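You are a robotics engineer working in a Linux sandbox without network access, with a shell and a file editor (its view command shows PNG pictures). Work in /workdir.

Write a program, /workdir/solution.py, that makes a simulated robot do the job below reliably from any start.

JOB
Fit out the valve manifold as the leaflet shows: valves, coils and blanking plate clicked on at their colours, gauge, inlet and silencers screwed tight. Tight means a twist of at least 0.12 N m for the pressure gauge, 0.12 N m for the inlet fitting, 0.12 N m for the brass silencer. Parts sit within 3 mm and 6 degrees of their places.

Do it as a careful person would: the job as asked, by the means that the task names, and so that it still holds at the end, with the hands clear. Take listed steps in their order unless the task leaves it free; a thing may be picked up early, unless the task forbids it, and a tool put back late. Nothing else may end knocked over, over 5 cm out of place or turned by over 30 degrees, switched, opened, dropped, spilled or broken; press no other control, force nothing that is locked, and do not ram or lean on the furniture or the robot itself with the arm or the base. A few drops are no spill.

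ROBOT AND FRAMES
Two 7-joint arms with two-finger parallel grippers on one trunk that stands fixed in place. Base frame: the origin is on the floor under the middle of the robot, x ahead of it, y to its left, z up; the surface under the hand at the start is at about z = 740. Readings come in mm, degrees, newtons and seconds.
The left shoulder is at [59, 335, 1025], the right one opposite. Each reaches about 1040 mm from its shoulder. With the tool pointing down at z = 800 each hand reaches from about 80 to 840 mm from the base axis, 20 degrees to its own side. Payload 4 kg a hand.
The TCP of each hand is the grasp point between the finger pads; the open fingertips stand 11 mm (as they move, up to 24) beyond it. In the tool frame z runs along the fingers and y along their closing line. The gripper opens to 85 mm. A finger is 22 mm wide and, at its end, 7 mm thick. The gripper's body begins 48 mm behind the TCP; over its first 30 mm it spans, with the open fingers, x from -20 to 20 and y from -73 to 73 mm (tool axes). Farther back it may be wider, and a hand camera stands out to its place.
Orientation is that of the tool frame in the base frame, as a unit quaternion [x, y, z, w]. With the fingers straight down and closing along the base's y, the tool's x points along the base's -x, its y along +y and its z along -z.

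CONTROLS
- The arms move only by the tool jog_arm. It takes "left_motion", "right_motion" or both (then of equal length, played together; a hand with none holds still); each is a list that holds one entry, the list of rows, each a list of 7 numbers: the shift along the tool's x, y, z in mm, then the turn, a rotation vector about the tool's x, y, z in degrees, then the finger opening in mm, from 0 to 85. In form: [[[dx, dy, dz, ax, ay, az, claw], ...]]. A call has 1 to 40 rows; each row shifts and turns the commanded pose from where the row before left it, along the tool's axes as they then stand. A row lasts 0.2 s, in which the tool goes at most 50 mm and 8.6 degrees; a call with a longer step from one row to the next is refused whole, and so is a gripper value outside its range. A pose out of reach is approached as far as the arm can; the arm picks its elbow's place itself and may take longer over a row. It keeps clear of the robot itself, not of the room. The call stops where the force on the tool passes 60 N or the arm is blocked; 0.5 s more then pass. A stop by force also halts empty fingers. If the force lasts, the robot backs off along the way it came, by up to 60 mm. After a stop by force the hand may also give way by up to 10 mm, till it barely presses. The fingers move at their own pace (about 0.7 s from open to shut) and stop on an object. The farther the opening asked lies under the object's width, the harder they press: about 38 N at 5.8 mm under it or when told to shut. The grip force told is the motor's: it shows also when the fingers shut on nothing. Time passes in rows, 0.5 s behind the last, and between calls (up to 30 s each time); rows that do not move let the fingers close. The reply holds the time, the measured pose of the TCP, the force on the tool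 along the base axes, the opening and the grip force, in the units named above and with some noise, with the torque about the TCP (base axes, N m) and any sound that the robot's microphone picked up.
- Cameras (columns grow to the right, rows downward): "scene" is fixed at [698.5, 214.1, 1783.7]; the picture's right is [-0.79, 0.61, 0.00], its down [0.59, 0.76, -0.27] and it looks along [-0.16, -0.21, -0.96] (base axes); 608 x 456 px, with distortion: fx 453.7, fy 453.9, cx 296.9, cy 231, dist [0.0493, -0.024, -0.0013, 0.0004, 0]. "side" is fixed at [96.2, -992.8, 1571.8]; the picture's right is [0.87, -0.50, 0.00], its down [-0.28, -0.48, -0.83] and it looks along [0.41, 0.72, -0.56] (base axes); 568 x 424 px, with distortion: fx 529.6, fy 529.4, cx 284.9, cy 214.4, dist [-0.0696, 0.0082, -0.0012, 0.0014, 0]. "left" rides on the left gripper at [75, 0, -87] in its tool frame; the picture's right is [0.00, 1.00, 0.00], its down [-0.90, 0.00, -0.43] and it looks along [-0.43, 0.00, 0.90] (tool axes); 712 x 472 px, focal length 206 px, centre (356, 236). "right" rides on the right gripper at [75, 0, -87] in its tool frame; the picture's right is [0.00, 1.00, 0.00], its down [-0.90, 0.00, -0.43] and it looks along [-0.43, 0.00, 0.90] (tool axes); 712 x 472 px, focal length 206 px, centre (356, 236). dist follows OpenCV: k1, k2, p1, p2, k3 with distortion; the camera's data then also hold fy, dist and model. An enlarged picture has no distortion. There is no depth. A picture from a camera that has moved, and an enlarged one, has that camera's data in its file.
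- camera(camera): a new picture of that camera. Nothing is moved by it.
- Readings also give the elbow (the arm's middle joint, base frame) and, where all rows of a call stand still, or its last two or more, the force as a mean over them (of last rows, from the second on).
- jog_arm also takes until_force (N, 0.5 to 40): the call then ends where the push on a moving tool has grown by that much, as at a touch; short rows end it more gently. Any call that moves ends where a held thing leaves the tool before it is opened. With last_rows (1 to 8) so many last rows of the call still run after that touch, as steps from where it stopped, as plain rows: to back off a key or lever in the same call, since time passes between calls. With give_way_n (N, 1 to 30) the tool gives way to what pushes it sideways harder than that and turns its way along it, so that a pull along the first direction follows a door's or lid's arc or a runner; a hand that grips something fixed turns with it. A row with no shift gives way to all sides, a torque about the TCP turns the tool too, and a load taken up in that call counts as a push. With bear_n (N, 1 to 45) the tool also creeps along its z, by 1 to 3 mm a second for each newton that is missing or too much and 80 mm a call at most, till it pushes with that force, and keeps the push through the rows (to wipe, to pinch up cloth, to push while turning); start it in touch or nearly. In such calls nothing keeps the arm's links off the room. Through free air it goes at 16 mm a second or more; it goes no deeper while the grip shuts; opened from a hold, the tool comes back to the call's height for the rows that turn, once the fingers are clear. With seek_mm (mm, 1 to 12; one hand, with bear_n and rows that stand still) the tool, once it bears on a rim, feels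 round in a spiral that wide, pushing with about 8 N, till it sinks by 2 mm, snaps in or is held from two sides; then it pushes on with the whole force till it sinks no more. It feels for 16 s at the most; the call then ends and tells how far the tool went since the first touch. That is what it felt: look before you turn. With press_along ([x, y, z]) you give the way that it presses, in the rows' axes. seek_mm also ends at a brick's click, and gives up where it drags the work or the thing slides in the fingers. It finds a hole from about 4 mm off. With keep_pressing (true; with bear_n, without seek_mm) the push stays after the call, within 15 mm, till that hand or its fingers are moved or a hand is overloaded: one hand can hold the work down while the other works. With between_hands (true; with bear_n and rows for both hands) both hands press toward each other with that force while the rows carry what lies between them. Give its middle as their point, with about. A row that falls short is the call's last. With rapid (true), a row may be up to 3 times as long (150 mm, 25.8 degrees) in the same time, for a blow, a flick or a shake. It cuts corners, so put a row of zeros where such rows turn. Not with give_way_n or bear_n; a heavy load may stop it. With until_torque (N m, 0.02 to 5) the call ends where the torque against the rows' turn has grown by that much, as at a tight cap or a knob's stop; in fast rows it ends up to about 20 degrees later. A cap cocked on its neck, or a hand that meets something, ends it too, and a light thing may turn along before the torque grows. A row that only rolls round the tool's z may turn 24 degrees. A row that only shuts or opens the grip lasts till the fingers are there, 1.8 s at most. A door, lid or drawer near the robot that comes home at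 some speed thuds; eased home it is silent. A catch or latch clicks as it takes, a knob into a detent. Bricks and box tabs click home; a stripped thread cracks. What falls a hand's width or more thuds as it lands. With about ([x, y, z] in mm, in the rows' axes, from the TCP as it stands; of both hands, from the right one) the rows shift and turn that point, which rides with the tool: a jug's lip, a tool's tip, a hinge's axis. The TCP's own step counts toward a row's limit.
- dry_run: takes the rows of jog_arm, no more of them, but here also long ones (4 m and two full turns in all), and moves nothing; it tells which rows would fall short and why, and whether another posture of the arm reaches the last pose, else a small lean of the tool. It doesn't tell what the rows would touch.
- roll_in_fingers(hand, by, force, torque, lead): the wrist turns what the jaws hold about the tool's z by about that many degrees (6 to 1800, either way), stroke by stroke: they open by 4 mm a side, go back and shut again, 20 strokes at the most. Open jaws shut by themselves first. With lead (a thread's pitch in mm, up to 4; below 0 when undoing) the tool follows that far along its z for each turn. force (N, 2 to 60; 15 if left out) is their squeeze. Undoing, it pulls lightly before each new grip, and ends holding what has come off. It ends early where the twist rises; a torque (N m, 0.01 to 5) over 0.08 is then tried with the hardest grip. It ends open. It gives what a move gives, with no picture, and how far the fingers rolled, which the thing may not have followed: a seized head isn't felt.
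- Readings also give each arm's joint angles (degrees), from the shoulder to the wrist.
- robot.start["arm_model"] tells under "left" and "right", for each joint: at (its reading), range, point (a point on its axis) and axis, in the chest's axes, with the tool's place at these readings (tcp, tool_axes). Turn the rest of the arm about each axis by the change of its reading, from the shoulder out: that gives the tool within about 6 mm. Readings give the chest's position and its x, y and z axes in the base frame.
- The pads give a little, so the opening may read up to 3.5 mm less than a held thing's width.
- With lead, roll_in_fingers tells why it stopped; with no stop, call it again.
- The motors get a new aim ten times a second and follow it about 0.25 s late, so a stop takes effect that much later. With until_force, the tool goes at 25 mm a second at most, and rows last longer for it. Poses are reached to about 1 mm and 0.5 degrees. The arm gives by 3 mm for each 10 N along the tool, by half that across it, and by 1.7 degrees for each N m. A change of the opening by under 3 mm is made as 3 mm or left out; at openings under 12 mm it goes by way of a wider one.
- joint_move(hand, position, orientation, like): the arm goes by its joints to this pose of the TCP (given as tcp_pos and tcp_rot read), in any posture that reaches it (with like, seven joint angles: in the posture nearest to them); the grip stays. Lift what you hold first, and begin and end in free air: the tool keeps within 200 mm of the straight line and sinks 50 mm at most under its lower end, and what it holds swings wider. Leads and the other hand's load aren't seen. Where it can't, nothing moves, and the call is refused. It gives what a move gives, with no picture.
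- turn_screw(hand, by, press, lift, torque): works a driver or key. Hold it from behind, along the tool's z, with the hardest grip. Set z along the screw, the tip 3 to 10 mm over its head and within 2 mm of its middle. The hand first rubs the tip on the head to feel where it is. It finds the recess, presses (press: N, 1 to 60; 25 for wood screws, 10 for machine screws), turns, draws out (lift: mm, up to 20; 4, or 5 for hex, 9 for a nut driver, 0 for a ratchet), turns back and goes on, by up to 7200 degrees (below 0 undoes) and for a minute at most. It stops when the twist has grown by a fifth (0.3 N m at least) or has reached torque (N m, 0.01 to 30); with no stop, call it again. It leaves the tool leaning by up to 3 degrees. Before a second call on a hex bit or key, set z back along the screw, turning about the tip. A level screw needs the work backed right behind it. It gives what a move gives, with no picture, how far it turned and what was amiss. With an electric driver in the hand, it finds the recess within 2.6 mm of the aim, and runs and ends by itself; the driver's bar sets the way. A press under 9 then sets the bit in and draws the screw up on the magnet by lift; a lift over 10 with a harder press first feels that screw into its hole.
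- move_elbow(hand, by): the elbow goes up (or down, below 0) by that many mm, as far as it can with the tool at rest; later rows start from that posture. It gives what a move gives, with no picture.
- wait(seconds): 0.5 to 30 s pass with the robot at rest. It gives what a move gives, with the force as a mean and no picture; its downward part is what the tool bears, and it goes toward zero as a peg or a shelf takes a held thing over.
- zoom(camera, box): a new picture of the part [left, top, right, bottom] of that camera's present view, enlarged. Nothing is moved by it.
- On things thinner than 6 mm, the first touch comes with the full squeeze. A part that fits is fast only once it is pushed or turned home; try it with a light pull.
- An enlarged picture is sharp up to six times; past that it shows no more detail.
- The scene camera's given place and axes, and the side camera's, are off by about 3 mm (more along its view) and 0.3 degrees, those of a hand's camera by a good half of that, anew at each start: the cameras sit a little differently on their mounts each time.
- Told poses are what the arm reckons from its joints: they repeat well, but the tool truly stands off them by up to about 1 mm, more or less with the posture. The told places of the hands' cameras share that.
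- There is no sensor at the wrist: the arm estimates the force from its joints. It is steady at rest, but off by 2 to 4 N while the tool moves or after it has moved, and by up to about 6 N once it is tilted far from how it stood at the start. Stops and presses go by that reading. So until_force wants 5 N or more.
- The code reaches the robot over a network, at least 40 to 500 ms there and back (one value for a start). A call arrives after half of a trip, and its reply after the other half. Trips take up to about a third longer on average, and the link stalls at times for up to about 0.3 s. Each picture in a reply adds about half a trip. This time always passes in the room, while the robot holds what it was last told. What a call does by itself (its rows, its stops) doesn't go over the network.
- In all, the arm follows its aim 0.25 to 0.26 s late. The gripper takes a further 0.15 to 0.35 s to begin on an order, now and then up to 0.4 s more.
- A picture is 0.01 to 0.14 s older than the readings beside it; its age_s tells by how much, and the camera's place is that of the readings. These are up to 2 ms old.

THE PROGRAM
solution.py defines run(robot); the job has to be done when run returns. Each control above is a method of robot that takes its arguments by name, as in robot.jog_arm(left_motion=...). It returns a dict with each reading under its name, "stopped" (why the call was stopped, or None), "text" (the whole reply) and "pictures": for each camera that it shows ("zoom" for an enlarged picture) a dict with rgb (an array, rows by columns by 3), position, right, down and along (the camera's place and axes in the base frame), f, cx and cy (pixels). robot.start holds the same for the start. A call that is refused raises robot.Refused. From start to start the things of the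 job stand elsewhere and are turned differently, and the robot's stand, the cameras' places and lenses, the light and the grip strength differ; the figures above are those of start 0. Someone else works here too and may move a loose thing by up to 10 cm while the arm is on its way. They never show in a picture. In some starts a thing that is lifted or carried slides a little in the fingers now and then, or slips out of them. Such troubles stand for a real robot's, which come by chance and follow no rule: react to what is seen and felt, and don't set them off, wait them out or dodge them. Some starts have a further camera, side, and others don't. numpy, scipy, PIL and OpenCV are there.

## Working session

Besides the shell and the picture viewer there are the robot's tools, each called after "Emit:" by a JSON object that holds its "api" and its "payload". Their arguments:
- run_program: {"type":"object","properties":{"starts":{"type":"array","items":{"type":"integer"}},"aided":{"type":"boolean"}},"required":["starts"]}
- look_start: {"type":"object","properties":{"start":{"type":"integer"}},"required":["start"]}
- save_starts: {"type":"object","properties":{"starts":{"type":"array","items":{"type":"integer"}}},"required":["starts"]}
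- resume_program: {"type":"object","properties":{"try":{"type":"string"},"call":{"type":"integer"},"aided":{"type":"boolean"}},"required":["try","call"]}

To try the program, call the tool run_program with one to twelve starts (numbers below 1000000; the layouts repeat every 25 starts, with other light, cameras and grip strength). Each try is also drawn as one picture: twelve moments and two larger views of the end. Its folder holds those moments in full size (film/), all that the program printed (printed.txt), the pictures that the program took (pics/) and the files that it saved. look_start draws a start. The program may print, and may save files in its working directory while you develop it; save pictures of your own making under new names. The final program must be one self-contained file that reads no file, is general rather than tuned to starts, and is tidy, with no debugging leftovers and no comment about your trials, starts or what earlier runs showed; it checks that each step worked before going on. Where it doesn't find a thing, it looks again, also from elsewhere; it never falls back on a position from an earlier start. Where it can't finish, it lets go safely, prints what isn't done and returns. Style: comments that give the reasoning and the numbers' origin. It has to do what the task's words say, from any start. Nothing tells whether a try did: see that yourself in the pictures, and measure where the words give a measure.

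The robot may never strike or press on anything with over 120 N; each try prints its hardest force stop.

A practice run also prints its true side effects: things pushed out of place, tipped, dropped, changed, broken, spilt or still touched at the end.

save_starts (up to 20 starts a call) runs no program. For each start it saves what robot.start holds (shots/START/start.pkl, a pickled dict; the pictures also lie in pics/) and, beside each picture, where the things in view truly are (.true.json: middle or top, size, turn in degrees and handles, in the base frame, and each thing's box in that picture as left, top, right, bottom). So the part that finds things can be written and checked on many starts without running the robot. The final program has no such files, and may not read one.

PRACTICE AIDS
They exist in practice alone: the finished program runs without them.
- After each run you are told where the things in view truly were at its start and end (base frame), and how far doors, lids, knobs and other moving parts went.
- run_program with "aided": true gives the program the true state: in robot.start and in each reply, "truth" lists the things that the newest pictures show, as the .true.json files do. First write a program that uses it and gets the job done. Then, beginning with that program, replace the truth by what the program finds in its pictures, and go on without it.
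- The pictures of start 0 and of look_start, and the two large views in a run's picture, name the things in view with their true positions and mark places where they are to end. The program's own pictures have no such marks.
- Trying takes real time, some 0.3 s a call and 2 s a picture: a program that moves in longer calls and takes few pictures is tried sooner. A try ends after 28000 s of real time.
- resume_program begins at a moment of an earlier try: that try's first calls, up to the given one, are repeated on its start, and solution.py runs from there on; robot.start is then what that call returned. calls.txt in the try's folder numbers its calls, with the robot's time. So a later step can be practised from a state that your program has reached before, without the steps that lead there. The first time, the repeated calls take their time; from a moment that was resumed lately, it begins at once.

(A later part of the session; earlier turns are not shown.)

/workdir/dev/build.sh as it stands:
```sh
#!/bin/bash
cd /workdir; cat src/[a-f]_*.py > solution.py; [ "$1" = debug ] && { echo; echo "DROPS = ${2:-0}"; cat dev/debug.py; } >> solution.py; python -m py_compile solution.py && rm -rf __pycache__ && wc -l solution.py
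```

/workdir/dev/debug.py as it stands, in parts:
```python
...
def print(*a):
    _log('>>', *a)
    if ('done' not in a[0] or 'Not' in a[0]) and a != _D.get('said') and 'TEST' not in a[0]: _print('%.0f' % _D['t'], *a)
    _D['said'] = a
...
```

Emit:
{"api": "run_program", "payload": {"starts": [113,63,39,1014,40,2015,41,3016,67,68,4004,5012], "aided": true}}

```text
start 113: the program ran to its end; ended at 1663 s after 607 calls; force stops 0; side effects: none; picture: runs/036_start113/film.png
truly, at the start (base frame, mm): inlet fitting middle [456.0, 190.0, 751.0], turned 99.0 degrees; pressure gauge middle [717.0, 474.0, 759.0], turned 166.0 degrees; brass silencer middle [447.0, 522.0, 750.0], turned -34.0 degrees; brass silencer middle [419.0, 384.0, 750.0], turned -44.0 degrees; red valve middle [689.0, 221.0, 751.0], turned -40.0 degrees; yellow valve middle [686.0, 0.0, 769.0], turned -117.0 degrees; green valve middle [714.0, 329.0, 751.0], turned -60.0 degrees; blanking plate middle [695.0, 104.0, 748.0], turned 105.0 degrees; red coil middle [617.0, -164.0, 753.0], turned -134.0 degrees; yellow coil middle [473.0, -3.0, 753.0], turned 153.0 degrees; green coil middle [704.0, -114.0, 753.0], turned 138.0 degrees; green gear shaft middle [547.0, -667.0, 788.0], turned -90.0 degrees; red gear shaft middle [547.0, -743.0, 788.0], turned -90.0 degrees; white gear shaft middle [637.0, -705.0, 782.0], turned -90.0 degrees; rod end middle [567.0, 665.0, 748.0], turned -90.0 degrees; rod end middle [497.0, 665.0, 748.0], turned -90.0 degrees
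truly, at the end (base frame, mm): inlet fitting middle [567.0, 235.0, 776.0], turned 90.0 degrees; pressure gauge middle [567.0, 175.0, 779.0], turned 89.0 degrees; brass silencer middle [541.0, -68.0, 781.0], turned -15.0 degrees; brass silencer middle [593.0, -68.0, 781.0], turned 75.0 degrees; red valve middle [567.0, 110.0, 797.0], turned -90.0 degrees; yellow valve middle [567.0, 70.0, 797.0], turned -90.0 degrees; green valve middle [567.0, 30.0, 797.0], turned -90.0 degrees; blanking plate middle [567.0, -10.0, 776.0], turned -90.0 degrees; red coil middle [584.0, 110.0, 811.0], turned -167.0 degrees; yellow coil middle [584.0, 70.0, 811.0], turned -160.0 degrees; green coil middle [584.0, 30.0, 811.0], turned -114.0 degrees; green gear shaft middle [547.0, -667.0, 788.0], turned -90.0 degrees; rod end middle [497.0, 665.0, 748.0], turned -90.0 degrees; rod end middle [567.0, 665.0, 748.0], turned -90.0 degrees; red gear shaft middle [547.0, -743.0, 788.0], turned -90.0 degrees; blue cap middle [497.0, 740.0, 745.0], turned -90.0 degrees
173 rear silencer: it slipped out of the fingers
485 front silencer: held like this it can't be put in
1247 green valve: it slipped out of the fingers
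1662 The manifold is fitted out.
t 1662 calls 607 pics 97 cpu 302

start 63: the program ran to its end; ended at 1499 s after 541 calls; force stops 0; side effects: none; picture: runs/036_start63/film.png
truly, at the start (base frame, mm): inlet fitting middle [456.0, 190.0, 751.0], turned 99.0 degrees; pressure gauge middle [717.0, 474.0, 759.0], turned 166.0 degrees; brass silencer middle [447.0, 522.0, 750.0], turned -34.0 degrees; brass silencer middle [419.0, 384.0, 750.0], turned -44.0 degrees; red valve middle [689.0, 221.0, 751.0], turned -40.0 degrees; yellow valve middle [686.0, 0.0, 769.0], turned -117.0 degrees; green valve middle [714.0, 329.0, 751.0], turned -60.0 degrees; blanking plate middle [695.0, 104.0, 748.0], turned 105.0 degrees; red coil middle [617.0, -164.0, 753.0], turned -134.0 degrees; yellow coil middle [473.0, -3.0, 753.0], turned 153.0 degrees; green coil middle [704.0, -114.0, 753.0], turned 138.0 degrees
truly, at the end (base frame, mm): inlet fitting middle [567.0, 235.0, 776.0], turned 90.0 degrees; pressure gauge middle [567.0, 175.0, 779.0], turned 33.0 degrees; brass silencer middle [541.0, -68.0, 781.0], turned 75.0 degrees; brass silencer middle [593.0, -68.0, 781.0], turned 75.0 degrees; red valve middle [567.0, 110.0, 797.0], turned -90.0 degrees; yellow valve middle [567.0, 70.0, 797.0], turned -90.0 degrees; green valve middle [567.0, 30.0, 797.0], turned -90.0 degrees; blanking plate middle [567.0, -10.0, 776.0], turned -90.0 degrees; red coil middle [584.0, 110.0, 811.0], turned 3.0 degrees; yellow coil middle [584.0, 70.0, 811.0], turned -40.0 degrees; green coil middle [584.0, 30.0, 811.0], turned -133.0 degrees; green gear shaft middle [547.0, -667.0, 788.0], turned -90.0 degrees; rod end middle [497.0, 665.0, 748.0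], turned -90.0 degrees; rod end middle [567.0, 665.0, 748.0], turned -90.0 degrees; red gear shaft middle [547.0, -743.0, 788.0], turned -90.0 degrees; blue cap middle [497.0, 740.0, 745.0], turned -90.0 degrees
139 rear silencer: the fingers did not close on it
1499 The manifold is fitted out.
t 1499 calls 541 pics 77 cpu 231

start 39: the program ran to its end; ended at 1430 s after 543 calls; force stops 0; side effects: none; picture: runs/036_start39/film.png
truly, at the start (base frame, mm): inlet fitting middle [431.0, 81.0, 751.0], turned 25.0 degrees; pressure gauge middle [616.0, 365.0, 759.0], turned 37.0 degrees; brass silencer middle [414.0, 271.0, 750.0], turned 58.0 degrees; brass silencer middle [476.0, 180.0, 750.0], turned 151.0 degrees; red valve middle [760.0, 21.0, 751.0], turned -149.0 degrees; yellow valve middle [714.0, -102.0, 769.0], turned -89.0 degrees; green valve middle [769.0, 189.0, 751.0], turned -111.0 degrees; blanking plate middle [747.0, -53.0, 748.0], turned -92.0 degrees; red coil middle [705.0, -162.0, 753.0], turned -174.0 degrees; yellow coil middle [478.0, -54.0, 753.0], turned 6.0 degrees; green coil middle [473.0, -125.0, 753.0], turned -21.0 degrees; rod end middle [547.0, 565.0, 748.0], turned -90.0 degrees; rod end middle [617.0, 565.0, 748.0], turned -90.0 degrees
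truly, at the end (base frame, mm): inlet fitting middle [617.0, 135.0, 776.0], turned 75.0 degrees; pressure gauge middle [617.0, 75.0, 779.0], turned -141.0 degrees; brass silencer middle [591.0, -168.0, 781.0], turned 153.0 degrees; brass silencer middle [643.0, -168.0, 781.0], turned 82.0 degrees; red valve middle [617.0, 10.0, 797.0], turned -90.0 degrees; yellow valve middle [617.0, -30.0, 797.0], turned -90.0 degrees; green valve middle [617.0, -70.0, 797.0], turned -90.0 degrees; blanking plate middle [617.0, -110.0, 776.0], turned -90.0 degrees; red coil middle [634.0, 10.0, 811.0], turned -109.0 degrees; yellow coil middle [634.0, -30.0, 811.0], turned -20.0 degrees; green coil middle [634.0, -70.0, 811.0], turned -16.0 degrees; rod end middle [547.0, 565.0, 748.0], turned -90.0 degrees; blue cap middle [547.0, 640.0, 745.0], turned -90.0 degrees; rod end middle [617.0, 565.0, 748.0], turned -90.0 degrees; blue cap middle [627.0, 640.0, 745.0], turned -90.0 degrees; rod end middle [687.0, 565.0, 748.0], turned -90.0 degrees
337 front silencer: it slipped out of the fingers
1430 The manifold is fitted out.
t 1430 calls 543 pics 76 cpu 233

start 1014: the program ran to its end; ended at 1360 s after 541 calls; force stops 0; side effects: none; picture: runs/036_start1014/film.png
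truly, at the start (base frame, mm): inlet fitting middle [431.0, 81.0, 751.0], turned 25.0 degrees; pressure gauge middle [616.0, 365.0, 759.0], turned 37.0 degrees; brass silencer middle [414.0, 271.0, 750.0], turned 58.0 degrees; brass silencer middle [476.0, 180.0, 750.0], turned 151.0 degrees; red valve middle [760.0, 21.0, 751.0], turned -149.0 degrees; yellow valve middle [714.0, -102.0, 769.0], turned -89.0 degrees; green valve middle [769.0, 189.0, 751.0], turned -111.0 degrees; blanking plate middle [747.0, -53.0, 748.0], turned -92.0 degrees; red coil middle [705.0, -162.0, 753.0], turned -174.0 degrees; yellow coil middle [478.0, -54.0, 753.0], turned 6.0 degrees; green coil middle [473.0, -125.0, 753.0], turned -21.0 degrees; rod end middle [547.0, 565.0, 748.0], turned -90.0 degrees
truly, at the end (base frame, mm): inlet fitting middle [617.0, 135.0, 776.0], turned 75.0 degrees; pressure gauge middle [617.0, 75.0, 779.0], turned 32.0 degrees; brass silencer middle [591.0, -168.0, 781.0], turned 59.0 degrees; brass silencer middle [643.0, -168.0, 781.0], turned 60.0 degrees; red valve middle [617.0, 10.0, 797.0], turned -90.0 degrees; yellow valve middle [617.0, -30.0, 797.0], turned -90.0 degrees; green valve middle [617.0, -70.0, 797.0], turned -90.0 degrees; blanking plate middle [617.0, -110.0, 776.0], turned -90.0 degrees; red coil middle [634.0, 10.0, 811.0], turned -82.0 degrees; yellow coil middle [634.0, -30.0, 811.0], turned -133.0 degrees; green coil middle [634.0, -70.0, 811.0], turned 165.0 degrees; rod end middle [547.0, 565.0, 748.0], turned -90.0 degrees; blue cap middle [547.0, 640.0, 745.0], turned -90.0 degrees; rod end middle [617.0, 565.0, 748.0], turned -90.0 degrees; blue cap middle [627.0, 640.0, 745.0], turned -90.0 degrees; rod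 end middle [687.0, 565.0, 748.0], turned -90.0 degrees
618 pressure gauge: the fingers did not close on it
1360 The manifold is fitted out.
t 1360 calls 541 pics 76 cpu 224

start 40: the program ran to its end; ended at 1370 s after 549 calls; force stops 0; side effects: none; picture: runs/036_start40/film.png
truly, at the start (base frame, mm): inlet fitting middle [376.0, -8.0, 751.0], turned 65.0 degrees; pressure gauge middle [582.0, 310.0, 766.0], turned -90.0 degrees; brass silencer middle [350.0, 144.0, 750.0], turned 96.0 degrees; brass silencer middle [473.0, 182.0, 750.0], turned 72.0 degrees; red valve middle [663.0, 13.0, 751.0], turned -57.0 degrees; yellow valve middle [674.0, -250.0, 751.0], turned -108.0 degrees; green valve middle [694.0, 116.0, 751.0], turned -102.0 degrees; blanking plate middle [688.0, -81.0, 748.0], turned -89.0 degrees; red coil middle [537.0, -284.0, 753.0], turned -133.0 degrees; yellow coil middle [450.0, -152.0, 753.0], turned -86.0 degrees; green coil middle [403.0, -380.0, 753.0], turned 118.0 degrees
truly, at the end (base frame, mm): inlet fitting middle [567.0, 135.0, 776.0], turned 37.0 degrees; pressure gauge middle [567.0, 75.0, 779.0], turned -75.0 degrees; brass silencer middle [541.0, -168.0, 781.0], turned 15.0 degrees; brass silencer middle [593.0, -168.0, 781.0], turned 60.0 degrees; red valve middle [567.0, 10.0, 797.0], turned -90.0 degrees; yellow valve middle [567.0, -30.0, 797.0], turned -90.0 degrees; green valve middle [567.0, -70.0, 797.0], turned -90.0 degrees; blanking plate middle [567.0, -110.0, 776.0], turned -90.0 degrees; red coil middle [584.0, 10.0, 811.0], turned 171.0 degrees; yellow coil middle [584.0, -30.0, 811.0], turned -180.0 degrees; green coil middle [584.0, -70.0, 811.0], turned 49.0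 degrees; rod end middle [497.0, 565.0, 748.0], turned -90.0 degrees; rod end middle [567.0, 565.0, 748.0], turned -90.0 degrees; blue cap middle [497.0, 640.0, 745.0], turned -90.0 degrees; blue cap middle [577.0, 640.0, 745.0], turned -90.0 degrees; rod end middle [637.0, 565.0, 748.0], turned -90.0 degrees
318 front silencer: it slipped out of the fingers
582 inlet fitting: it slipped out of the fingers
1370 The manifold is fitted out.
t 1370 calls 549 pics 86 cpu 280

start 2015: the program ran to its end; ended at 1211 s after 513 calls; force stops 0; side effects: none; picture: runs/036_start2015/film.png
truly, at the start (base frame, mm): inlet fitting middle [376.0, -8.0, 751.0], turned 65.0 degrees; pressure gauge middle [582.0, 310.0, 766.0], turned -90.0 degrees; brass silencer middle [350.0, 144.0, 750.0], turned 96.0 degrees; brass silencer middle [473.0, 182.0, 750.0], turned 72.0 degrees; red valve middle [663.0, 13.0, 751.0], turned -57.0 degrees; yellow valve middle [674.0, -250.0, 751.0], turned -108.0 degrees; green valve middle [694.0, 116.0, 751.0], turned -102.0 degrees; blanking plate middle [688.0, -81.0, 748.0], turned -89.0 degrees; red coil middle [537.0, -284.0, 753.0], turned -133.0 degrees; yellow coil middle [450.0, -152.0, 753.0], turned -86.0 degrees; green coil middle [403.0, -380.0, 753.0], turned 118.0 degrees
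truly, at the end (base frame, mm): inlet fitting middle [567.0, 135.0, 776.0], turned 75.0 degrees; pressure gauge middle [567.0, 75.0, 779.0], turned -107.0 degrees; brass silencer middle [541.0, -168.0, 781.0], turned 75.0 degrees; brass silencer middle [593.0, -168.0, 781.0], turned 75.0 degrees; red valve middle [567.0, 10.0, 797.0], turned -90.0 degrees; yellow valve middle [567.0, -30.0, 797.0], turned -90.0 degrees; green valve middle [567.0, -70.0, 797.0], turned -90.0 degrees; blanking plate middle [567.0, -110.0, 776.0], turned -90.0 degrees; red coil middle [584.0, 10.0, 811.0], turned 60.0 degrees; yellow coil middle [584.0, -30.0, 811.0], turned -149.0 degrees; green coil middle [584.0, -70.0, 811.0], turned 115.0 degrees; rod end middle [497.0, 565.0, 748.0], turned -90.0 degrees; rod end middle [567.0, 565.0, 748.0], turned -90.0 degrees; blue cap middle [497.0, 640.0, 745.0], turned -90.0 degrees; blue cap middle [577.0, 640.0, 745.0], turned -90.0 degrees; rod end middle [637.0, 565.0, 748.0], turned -90.0 degrees
1211 The manifold is fitted out.
t 1211 calls 513 pics 65 cpu 173

start 41: the program ran to its end; ended at 1480 s after 624 calls; force stops 0; side effects: none; picture: runs/036_start41/film.png
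truly, at the start (base frame, mm): inlet fitting middle [420.0, 285.0, 751.0], turned 124.0 degrees; pressure gauge middle [564.0, 335.0, 759.0], turned -130.0 degrees; brass silencer middle [320.0, 178.0, 750.0], turned -4.0 degrees; brass silencer middle [516.0, 163.0, 750.0], turned 109.0 degrees; red valve middle [696.0, -6.0, 769.0], turned -75.0 degrees; yellow valve middle [673.0, -194.0, 751.0], turned 124.0 degrees; green valve middle [704.0, 104.0, 751.0], turned -28.0 degrees; blanking plate middle [675.0, -82.0, 748.0], turned -46.0 degrees; red coil middle [530.0, -328.0, 753.0], turned -32.0 degrees; yellow coil middle [375.0, -258.0, 753.0], turned -55.0 degrees; green coil middle [490.0, -418.0, 753.0], turned 88.0 degrees
truly, at the end (base frame, mm): inlet fitting middle [567.0, 85.0, 776.0], turned 62.0 degrees; pressure gauge middle [567.0, 25.0, 779.0], turned -8.0 degrees; brass silencer middle [541.0, -218.0, 781.0], turned 69.0 degrees; brass silencer middle [593.0, -218.0, 781.0], turned -15.0 degrees; red valve middle [567.0, -40.0, 797.0], turned -90.0 degrees; yellow valve middle [567.0, -80.0, 797.0], turned -90.0 degrees; green valve middle [567.0, -120.0, 797.0], turned -90.0 degrees; blanking plate middle [567.0, -160.0, 776.0], turned -90.0 degrees; red coil middle [584.0, -40.0, 811.0], turned -134.0 degrees; yellow coil middle [584.0, -80.0, 811.0], turned -77.0 degrees; green coil middle [584.0, -120.0, 811.0], turned 62.0 degrees; rod end middle [497.0, 515.0, 748.0], turned -90.0 degrees; blue cap middle [497.0, 590.0, 745.0], turned -90.0 degrees; rod end middle [567.0, 515.0, 748.0], turned -90.0 degrees; blue cap middle [577.0, 590.0, 745.0], turned -90.0 degrees; rod end middle [637.0, 515.0, 748.0], turned -90.0 degrees
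861 red valve: it slipped out of the fingers
1360 yellow coil: it slipped out of the fingers
1480 The manifold is fitted out.
t 1480 calls 624 pics 94 cpu 289

start 3016: the program ran to its end; ended at 1362 s after 525 calls; force stops 0; side effects: none; picture: runs/036_start3016/film.png
truly, at the start (base frame, mm): inlet fitting middle [420.0, 285.0, 751.0], turned 124.0 degrees; pressure gauge middle [564.0, 335.0, 759.0], turned -130.0 degrees; brass silencer middle [319.0, 178.0, 750.0], turned -4.0 degrees; brass silencer middle [516.0, 163.0, 750.0], turned 109.0 degrees; red valve middle [696.0, -6.0, 769.0], turned -75.0 degrees; yellow valve middle [674.0, -194.0, 751.0], turned 124.0 degrees; green valve middle [704.0, 104.0, 751.0], turned -28.0 degrees; blanking plate middle [675.0, -82.0, 748.0], turned -46.0 degrees; red coil middle [530.0, -328.0, 753.0], turned -32.0 degrees; yellow coil middle [375.0, -258.0, 753.0], turned -55.0 degrees; green coil middle [490.0, -418.0, 753.0], turned 88.0 degrees; rod end middle [497.0, 515.0, 748.0], turned -90.0 degrees; rod end middle [567.0, 515.0, 748.0], turned -90.0 degrees; rod end middle [637.0, 515.0, 748.0], turned -90.0 degrees; leaflet middle [882.0, -33.0, 873.0], turned -90.0 degrees
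truly, at the end (base frame, mm): inlet fitting middle [567.0, 85.0, 776.0], turned 13.0 degrees; pressure gauge middle [567.0, 25.0, 779.0], turned -74.0 degrees; brass silencer middle [541.0, -218.0, 781.0], turned 76.0 degrees; brass silencer middle [593.0, -218.0, 781.0], turned -15.0 degrees; red valve middle [567.0, -40.0, 797.0], turned -90.0 degrees; yellow valve middle [567.0, -80.0, 797.0], turned -90.0 degrees; green valve middle [567.0, -120.0, 797.0], turned -90.0 degrees; blanking plate middle [567.0, -160.0, 776.0], turned -90.0 degrees; red coil middle [584.0, -40.0, 811.0], turned -162.0 degrees; yellow coil middle [584.0, -80.0, 811.0], turned -77.0 degrees; green coil middle [584.0, -120.0, 811.0], turned -24.0 degrees; rod end middle [497.0, 515.0, 748.0], turned -90.0 degrees; blue cap middle [497.0, 590.0, 745.0], turned -90.0 degrees; rod end middle [567.0, 515.0, 748.0], turned -90.0 degrees; blue cap middle [577.0, 590.0, 745.0], turned -90.0 degrees; rod end middle [637.0, 515.0, 748.0], turned -90.0 degrees
1361 The manifold is fitted out.
t 1361 calls 525 pics 82 cpu 221

start 67: the program ran to its end; ended at 2022 s after 770 calls; force stops 0; side effects: none; picture: runs/036_start67/film.png
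truly, at the start (base frame, mm): inlet fitting middle [498.0, 129.0, 751.0], turned -88.0 degrees; pressure gauge middle [574.0, 468.0, 756.0], turned 119.0 degrees; brass silencer middle [466.0, 423.0, 750.0], turned -38.0 degrees; brass silencer middle [462.0, 276.0, 750.0], turned -2.0 degrees; red valve middle [651.0, 154.0, 751.0], turned -172.0 degrees; yellow valve middle [690.0, -89.0, 751.0], turned -18.0 degrees; green valve middle [710.0, 179.0, 751.0], turned 103.0 degrees; blanking plate middle [691.0, 63.0, 748.0], turned -78.0 degrees; red coil middle [571.0, -217.0, 753.0], turned 164.0 degrees; yellow coil middle [460.0, 3.0, 753.0], turned 167.0 degrees; green coil middle [477.0, -79.0, 753.0], turned 136.0 degrees
truly, at the end (base frame, mm): inlet fitting middle [567.0, 235.0, 776.0], turned -76.0 degrees; pressure gauge middle [567.0, 175.0, 779.0], turned -34.0 degrees; brass silencer middle [541.0, -68.0, 781.0], turned -135.0 degrees; brass silencer middle [593.0, -68.0, 781.0], turned -121.0 degrees; red valve middle [567.0, 110.0, 797.0], turned -90.0 degrees; yellow valve middle [567.0, 70.0, 797.0], turned -90.0 degrees; green valve middle [567.0, 30.0, 797.0], turned -90.0 degrees; blanking plate middle [567.0, -10.0, 776.0], turned -90.0 degrees; red coil middle [584.0, 110.0, 811.0], turned 147.0 degrees; yellow coil middle [584.0, 70.0, 811.0], turned -42.0 degrees; green coil middle [584.0, 30.0, 811.0], turned 178.0 degrees; green gear shaft middle [547.0, -667.0, 788.0], turned -90.0 degrees; rod end middle [497.0, 665.0, 748.0], turned -90.0 degrees; rod end middle [567.0, 665.0, 748.0], turned -90.0 degrees; red gear shaft middle [547.0, -743.0, 788.0], turned -90.0 degrees; blue cap middle [497.0, 740.0, 745.0], turned -90.0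 degrees
187 rear silencer: it slipped out of the fingers
514 front silencer: it slipped out of the fingers
979 front silencer: held like this it can't be put in
2022 The manifold is fitted out.
t 2022 calls 770 pics 157 cpu 635

start 68: the program ran to its end; ended at 7533 s after 2357 calls; force stops 0; side effects: none; picture: runs/036_start68/film.png
truly, at the start (base frame, mm): inlet fitting middle [493.0, 308.0, 751.0], turned -168.0 degrees; pressure gauge middle [603.0, 340.0, 759.0], turned -92.0 degrees; brass silencer middle [410.0, 136.0, 750.0], turned -33.0 degrees; brass silencer middle [449.0, 199.0, 750.0], turned -103.0 degrees; red valve middle [687.0, -62.0, 769.0], turned -73.0 degrees; yellow valve middle [648.0, -218.0, 751.0], turned 163.0 degrees; green valve middle [655.0, 62.0, 751.0], turned 165.0 degrees; blanking plate middle [689.0, -137.0, 748.0], turned -91.0 degrees; red coil middle [497.0, -368.0, 753.0], turned 153.0 degrees; yellow coil middle [412.0, -345.0, 753.0], turned -57.0 degrees; green coil middle [395.0, -463.0, 753.0], turned 88.0 degrees; rod end middle [497.0, 465.0, 748.0], turned -90.0 degrees; rod end middle [567.0, 465.0, 748.0], turned -90.0 degrees; leaflet middle [843.0, -128.0, 873.0], turned -91.0 degrees; rod end middle [637.0, 465.0, 748.0], turned -90.0 degrees
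truly, at the end (base frame, mm): inlet fitting middle [567.0, 35.0, 776.0], turned -60.0 degrees; pressure gauge middle [567.0, -25.0, 779.0], turned 179.0 degrees; brass silencer middle [424.0, -197.0, 750.0], turned -64.0 degrees; brass silencer middle [350.0, -282.0, 750.0], turned 47.0 degrees; red valve middle [567.0, -90.0, 797.0], turned -90.0 degrees; yellow valve middle [567.0, -130.0, 797.0], turned -90.0 degrees; green valve middle [567.0, -170.0, 797.0], turned -90.0 degrees; blanking plate middle [567.0, -210.0, 776.0], turned -90.0 degrees; red coil middle [584.0, -90.0, 811.0], turned 30.0 degrees; yellow coil middle [584.0, -130.0, 811.0], turned -72.0 degrees; green coil middle [584.0, -170.0, 811.0], turned 97.0 degrees; rod end middle [497.0, 465.0, 748.0], turned -90.0 degrees; blue cap middle [497.0, 540.0, 745.0], turned -90.0 degrees; rod end middle [567.0, 465.0, 748.0], turned -90.0 degrees; blue cap middle [577.0, 540.0, 745.0], turned -90.0 degrees; rod end middle [637.0, 465.0, 748.0], turned -90.0 degrees
336 rear silencer: the fingers did not close on it
630 rear silencer: it slipped out of the fingers
866 rear silencer: the fingers did not close on it
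1383 rear silencer: it slipped out of the fingers
1627 rear silencer: the fingers did not close on it
2862 front silencer: the fingers did not close on it
3970 front silencer: it is no longer where it was
4249 front silencer: the fingers did not close on it
4476 front silencer: it is no longer where it was
4755 front silencer: the fingers did not close on it
5058 front silencer: it slipped out of the fingers
5300 front silencer: the fingers did not close on it
5327 inlet fitting: it slipped out of the fingers
6209 blanking plate: it is not in its seat
6409 rear silencer: the fingers did not close on it
6991 front silencer: the fingers did not close on it
7528 front silencer: it slipped out of the fingers
7532 Not done: rear silencer, front silencer
t 7532 calls 2357 pics 916 cpu 5185

start 4004: the program ran to its end; ended at 1594 s after 584 calls; force stops 0; side effects: none; picture: runs/036_start4004/film.png
truly, at the start (base frame, mm): inlet fitting middle [694.0, 184.0, 751.0], turned 28.0 degrees; pressure gauge middle [632.0, 260.0, 766.0], turned -90.0 degrees; brass silencer middle [468.0, 231.0, 750.0], turned -58.0 degrees; brass silencer middle [372.0, 123.0, 750.0], turned -170.0 degrees; red valve middle [753.0, -50.0, 751.0], turned 45.0 degrees; yellow valve middle [727.0, -252.0, 751.0], turned -175.0 degrees; green valve middle [729.0, 76.0, 769.0], turned -98.0 degrees; blanking plate middle [764.0, -166.0, 748.0], turned -136.0 degrees; red coil middle [654.0, -315.0, 753.0], turned 17.0 degrees; yellow coil middle [451.0, -245.0, 753.0], turned -84.0 degrees; green coil middle [416.0, -332.0, 753.0], turned 127.0 degrees
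truly, at the end (base frame, mm): inlet fitting middle [617.0, 85.0, 776.0], turned -74.0 degrees; pressure gauge middle [617.0, 25.0, 779.0], turned -42.0 degrees; brass silencer middle [591.0, -218.0, 781.0], turned -91.0 degrees; brass silencer middle [643.0, -218.0, 781.0], turned -15.0 degrees; red valve middle [617.0, -40.0, 797.0], turned -90.0 degrees; yellow valve middle [617.0, -80.0, 797.0], turned -90.0 degrees; green valve middle [617.0, -120.0, 797.0], turned -90.0 degrees; blanking plate middle [617.0, -160.0, 776.0], turned -90.0 degrees; red coil middle [634.0, -40.0, 811.0], turned 120.0 degrees; yellow coil middle [634.0, -80.0, 811.0], turned -32.0 degrees; green coil middle [634.0, -120.0, 811.0], turned 150.0 degrees; rod end middle [547.0, 515.0, 748.0], turned -90.0 degrees; blue cap middle [547.0, 590.0, 745.0], turned -90.0 degrees; rod end middle [617.0, 515.0, 748.0], turned -90.0 degrees; blue cap middle [627.0, 590.0, 745.0], turned -90.0 degrees; rod end middle [687.0, 515.0, 748.0], turned -90.0 degrees
196 rear silencer: it slipped out of the fingers
1514 green coil: the fingers did not close on it
1594 The manifold is fitted out.
t 1594 calls 584 pics 86 cpu 233

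start 5012: the program ran to its end; ended at 1396 s after 520 calls; force stops 0; side effects: none; picture: runs/036_start5012/film.png
truly, at the start (base frame, mm): inlet fitting middle [644.0, 242.0, 751.0], turned -53.0 degrees; pressure gauge middle [723.0, 316.0, 759.0], turned -168.0 degrees; brass silencer middle [516.0, 399.0, 750.0], turned 146.0 degrees; brass silencer middle [409.0, 237.0, 750.0], turned 74.0 degrees; red valve middle [710.0, 95.0, 751.0], turned 165.0 degrees; yellow valve middle [727.0, -59.0, 751.0], turned 98.0 degrees; green valve middle [723.0, 192.0, 751.0], turned -1.0 degrees; blanking plate middle [725.0, 3.0, 748.0], turned -117.0 degrees; red coil middle [469.0, -175.0, 753.0], turned 39.0 degrees; yellow coil middle [407.0, -31.0, 753.0], turned -152.0 degrees; green coil middle [420.0, -322.0, 753.0], turned 153.0 degrees; leaflet middle [886.0, 30.0, 873.0], turned -90.0 degrees
truly, at the end (base frame, mm): inlet fitting middle [567.0, 185.0, 776.0], turned -75.0 degrees; pressure gauge middle [567.0, 125.0, 779.0], turned -98.0 degrees; brass silencer middle [541.0, -118.0, 781.0], turned 75.0 degrees; brass silencer middle [593.0, -118.0, 781.0], turned 75.0 degrees; red valve middle [567.0, 60.0, 797.0], turned -90.0 degrees; yellow valve middle [567.0, 20.0, 797.0], turned -90.0 degrees; green valve middle [567.0, -20.0, 797.0], turned -90.0 degrees; blanking plate middle [567.0, -60.0, 776.0], turned -91.0 degrees; red coil middle [584.0, 60.0, 811.0], turned -15.0 degrees; yellow coil middle [584.0, 20.0, 811.0], turned 39.0 degrees; green coil middle [584.0, -20.0, 811.0], turned 150.0 degrees; rod end middle [497.0, 615.0, 748.0], turned -90.0 degrees; rod end middle [567.0, 615.0, 748.0], turned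 -90.0 degrees; green gear shaft middle [547.0, -717.0, 788.0], turned -90.0 degrees; blue cap middle [497.0, 690.0, 745.0], turned -90.0 degrees; rod end middle [637.0, 615.0, 748.0], turned -90.0 degrees
1396 The manifold is fitted out.
t 1396 calls 520 pics 64 cpu 184
```

```bash
cd /workdir && dev/build.sh >/dev/null; python dev/lg.py 036_start68 0 900 1 | cut -c1-200 | grep -E "NONE|silencer|tool|truth tilt 9[5-9]|manifold|survey|shove" | head -70
```

```text
59 #50 -> manifold [566. -118.6 743.4] z[0 0 100] x[100 0 0] [-0. -0. -0.2] ['[542.7 178.3 743.4] z[0 0 100] x[100 0 0]'] [array([0., 0., 0.]), array([-2. , 0.1, 4.8])] (np.float64(182.0), np.float
59 #50 survey
66 #58 -> near [883.8 66.7 754.4] None NONE q0.15/0.72 o001
66 #59 -> near [833.5 63.2 812.4] None NONE q0.13/0.69 o002
66 #60 -> near [781.8 40.8 774.4] None NONE q0.10/0.64 o003
66 #61 -> near [883.8 66.7 754.4] None NONE q0.13/0.69 o004
66 #62 -> near [846.2 71.5 812.4] None NONE q0.11/0.65 o005
66 #63 -> near [761.7 -43.2 812.4] None NONE q0.08/0.59 o006
66 #64 -> near [886.5 71.4 754.4] None NONE q0.14/0.70 o007
66 #65 -> near [841.1 51.5 812.4] None NONE q0.13/0.68 o008
66 #66 -> near [771.8 49.7 790.4] None NONE q0.11/0.66 o009
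66 #67 -> near [404.3 138.4 753.7] [387. 149.2 756.7] z[83 -54 -14] x[55 84 0] ERR [-5.2 1.5 3.7] truth tilt 98 yaw -33.0 q0.76/1.60 o010
66 #68 -> near [444.8 201.2 753.7] [449.3 221.7 756.6] z[-22 -96 -14] x[97 -23 0] ERR [-4.5 2. 3.7] truth tilt 98 yaw -103.0 q0.82/1.67 o011
66 #68 -> False NONE q0.82
66 #69 -> near [692.7 -63.7 756.4] None NONE q0.17/1.03 o012
66 #70 -> False NONE q0.81
66 #71 -> False NONE q0.75
66 #74 -> near [826. 66.3 759.3] None NONE q0.17/0.64 o017
66 #75 -> near [800.1 71.9 759.3] None NONE q0.08/0.76 o018
66 #76 -> near [798. 22.1 759.3] None NONE q0.13/0.85 o019
66 #78 -> near [666. -66.8 759.9] None NONE q0.17/0.71 o021
66 #79 -> near [662.8 80.3 754.4] None NONE q0.21/0.82 o022
263 #90 -> right w 24.2 16 final tool [415.3 130.7 768. ] z[-67 44 -60] x[-50 33 80] to [595.4 -282. 798.3] z[-18 68 -71] x[18 -68 -71]
326 #95 -> near [404.8 137.5 753.7] [394.2 146.5 756.5] z[83 -54 -14] x[54 84 0] ERR [2.1 -1. 3.5] truth tilt 98 yaw -33.0 q0.63/1.42 o027
326 #95 -> right w 24.2 16 final tool [422.6 128.2 767.8] z[-67 43 -60] x[-51 33 80] to [595.4 -282. 798.3] z[-18 68 -71] x[18 -68 -71]
336 #100 >> rear silencer: the fingers did not close on it
336 #100 survey
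345 #109 -> near [883.5 66.7 754.4] None NONE q0.14/0.71 o028
345 #110 -> near [844.3 71.1 812.4] None NONE q0.11/0.67 o029
345 #111 -> near [841.2 34.7 812.4] None NONE q0.15/0.72 o030
345 #112 -> near [883.5 66.7 754.4] None NONE q0.15/0.70 o031
345 #113 -> near [846. 71.4 812.4] None NONE q0.12/0.66 o032
345 #114 -> near [777.1 38.3 774.4] None NONE q0.09/0.62 o033
345 #115 -> near [840.9 51.4 812.4] None NONE q0.14/0.69 o034
345 #116 -> near [886.2 71.4 754.4] None NONE q0.14/0.70 o035
345 #117 -> near [809.3 -22.4 754.4] None NONE q0.15/0.71 o036
345 #118 -> near [401.5 140.8 753.7] [449.2 221.8 756.6] z[-23 -96 -14] x[97 -23 0] ERR [-4.6 2.1 3.7] truth tilt 98 yaw -103.0 q0.89/1.75 o037
345 #119 -> near [701.9 -62.6 756.4] None NONE q0.25/1.14 o038
345 #120 -> near [699.9 -57.4 756.4] None NONE q0.21/0.95 o039
345 #125 -> near [832.5 58.6 759.3] None NONE q0.13/0.63 o044
345 #126 -> near [800. 72. 759.3] None NONE q0.07/0.75 o045
345 #127 -> near [796.9 26.4 759.3] None NONE q0.13/0.85 o046
345 #129 -> near [665.9 -66.9 759.9] None NONE q0.21/0.78 o048
345 #130 -> near [662.9 80.5 754.4] None NONE q0.21/0.83 o049
345 #131 -> near [401.5 140.8 753.7] [383.1 152.1 756.7] z[84 -52 -14] x[53 85 0] ERR [-5.9 1.8 3.7] truth tilt 98 yaw -32.0 q0.76/1.61 o050
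533 #143 -> right w 24.2 16 stage tool [402.7 139.9 771.5] z[-33 21 -92] x[78 -49 -39] to [420. -198.2 771.5] z[0 -39 -92] x[0 92 -39]
602 #149 -> near [401.1 140.8 753.7] [392. 147. 756.] z[85 -52 -6] x[49 84 -25] ERR [3.4 -3. 4.7] truth tilt 98 yaw -32.0 q0.55/1.34 o055
602 #149 -> left w 24.2 16 stage tool [409.7 143. 776.8] z[-18 -19 -97] x[85 -52 -6] to [367.7 280. 776.8] z[-14 0 -99] x[99 0 -14]
612 #155 -> near [410.4 136. 754.7] [387.6 148.5 756.9] z[84 -53 -14] x[53 85 0] ERR [-1.3 -1.9 3.9] truth tilt 98 yaw -32.0 q0.69/1.57 o056
612 #155 -> left w 24.2 16 stage tool [403.2 138.7 773. ] z[-12 7 -99] x[84 -53 -14] to [367.1 280. 772.8] z[-14 0 -99] x[99 0 -14]
624 #163 -> [348.8 277. 827.5] z[100 0 -8] x[0 100 1] held [-15.4 3.2 20.1] z[100 0 -6] x[0 -100 -1] ERR [1.2 -2. 5.9] truth tilt 97 yaw -68.0 q0.44/1.15 o057
627 #165 . jog_ l 16 uf [367. 283.5 837.5] F [-1.4 -1.6 0.2] w 0.0 STOP stopped in row 2 (left hand): the held thing left the tool; the commanded pose is now the measured one
630 #167 >> rear silencer: it slipped out of the fingers
630 #167 survey
640 #176 -> near [877.3 90.1 754.4] None NONE q0.13/0.68 o058
640 #177 -> near [835.2 51. 812.4] None NONE q0.14/0.69 o059
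640 #178 -> near [884.4 67.2 754.4] None NONE q0.14/0.71 o060
640 #179 -> near [877.9 93.1 754.4] None NONE q0.14/0.68 o061
640 #180 -> near [848.7 16.1 812.4] None NONE q0.07/0.60 o062
640 #181 -> near [789.3 34.3 754.4] None NONE q0.09/0.60 o063
640 #182 -> near [885.2 71.8 754.4] None NONE q0.13/0.69 o064
640 #183 -> near [840.2 51.7 812.4] None NONE q0.13/0.68 o065
640 #184 -> near [768.5 47.1 790.4] None NONE q0.10/0.60 o066
640 #185 -> near [363.1 303.8 753.7] [344.6 312.8 756.6] z[88 -45 -14] x[45 89 0] ERR [-5.4 3.2 3.6] truth tilt 97 yaw 154.0 q0.77/1.60 o067
640 #186 -> near [693.8 -63.8 756.4] None NONE q0.26/1.15 o068
640 #191 -> near [825.8 65.7 759.3] None NONE q0.16/0.64 o073
640 #192 -> near [800.4 72.3 759.3] None NONE q0.08/0.75 o074
640 #193 -> near [810. 65.9 759.3] None NONE q0.13/0.59 o075
640 #195 -> near [665.6 -66.4 759.9] None NONE q0.18/0.74 o077
640 #196 -> near [662.7 79.3 754.4] None NONE q0.23/0.84 o078
```

```bash
cd /workdir && python - <<'EOF'
import pickle, cv2, numpy as np
P=pickle.load(open('runs/036_start68/pics.pkl','rb'))
pickle.dump(P[:60],open('dev/p68.pkl','wb'))
ims=[]
for i,p in enumerate(P[:30]): print(i,p['call'],p['side'],round(p['focal']),p['tint'],p['tool'][:3,3].round(),p['width'])
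for i in [0,1,2,3,4,5]:
    im=cv2.imdecode(P[i]['png'],1)[...,::-1]; ims.append(cv2.resize(im,(600,400)))
cv2.imwrite('dev/m68.png',np.vstack([np.hstack(ims[:3]),np.hstack(ims[3:])]))
EOF
```

```text
0 5 left 350 [126. 135. 137.] [ 590.  260. 1120.] 85.2
1 6 left 483 [126. 135. 137.] [ 590.  260. 1120.] 85.2
2 7 right 350 [126. 129. 129.] [ 590. -260. 1120.] 85.2
3 8 right 483 [126. 129. 129.] [ 590. -260. 1120.] 85.2
4 9 left 350 [126. 135. 137.] [ 590.  260. 1120.] 85.2
5 10 right 350 [126. 129. 129.] [ 590. -260. 1120.] 85.2
6 15 left 483 [126. 135. 137.] [ 469.  149. 1120.] 85.2
7 16 left 350 [126. 135. 137.] [ 469.  149. 1120.] 85.2
8 17 right 350 [126. 129. 129.] [ 470. -151. 1120.] 85.2
9 22 left 483 [126. 135. 137.] [ 620.  432. 1120.] 85.2
10 23 left 350 [126. 135. 137.] [ 620.  432. 1120.] 85.2
11 24 right 350 [126. 129. 129.] [ 620. -430. 1119.] 85.2
12 29 left 483 [126. 135. 137.] [ 680.  130. 1119.] 85.2
13 30 left 350 [126. 135. 137.] [ 680.  130. 1119.] 85.2
14 31 right 350 [126. 129. 129.] [ 680. -129. 1121.] 85.2
15 37 left 483 [126. 135. 137.] [ 451.  430. 1120.] 85.2
16 38 left 350 [126. 135. 137.] [ 451.  430. 1120.] 85.2
17 39 right 350 [126. 129. 129.] [ 449. -430. 1120.] 85.2
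18 40 left 1218 [126. 135. 137.] [ 451.  430. 1120.] 85.2
19 45 left 612 [126. 135. 137.] [536. -50. 902.] 85.2
20 50 right 600 [126. 129. 129.] [ 537. -192.  903.] 85.2
21 55 left 483 [126. 135. 137.] [ 591.  260. 1123.] 85.2
22 56 left 350 [126. 135. 137.] [ 591.  260. 1123.] 85.2
23 57 right 350 [126. 129. 129.] [ 589. -259. 1124.] 85.2
24 58 right 1233 [126. 129. 129.] [ 589. -259. 1124.] 85.2
25 59 right 1245 [126. 129. 129.] [ 589. -259. 1124.] 85.2
26 60 left 1235 [126. 135. 137.] [ 591.  260. 1123.] 85.2
27 61 right 1233 [126. 129. 129.] [ 589. -259. 1124.] 85.2
28 62 right 1235 [126. 129. 129.] [ 589. -259. 1124.] 85.2
29 63 right 1233 [126. 129. 129.] [ 589. -259. 1124.] 85.2
```

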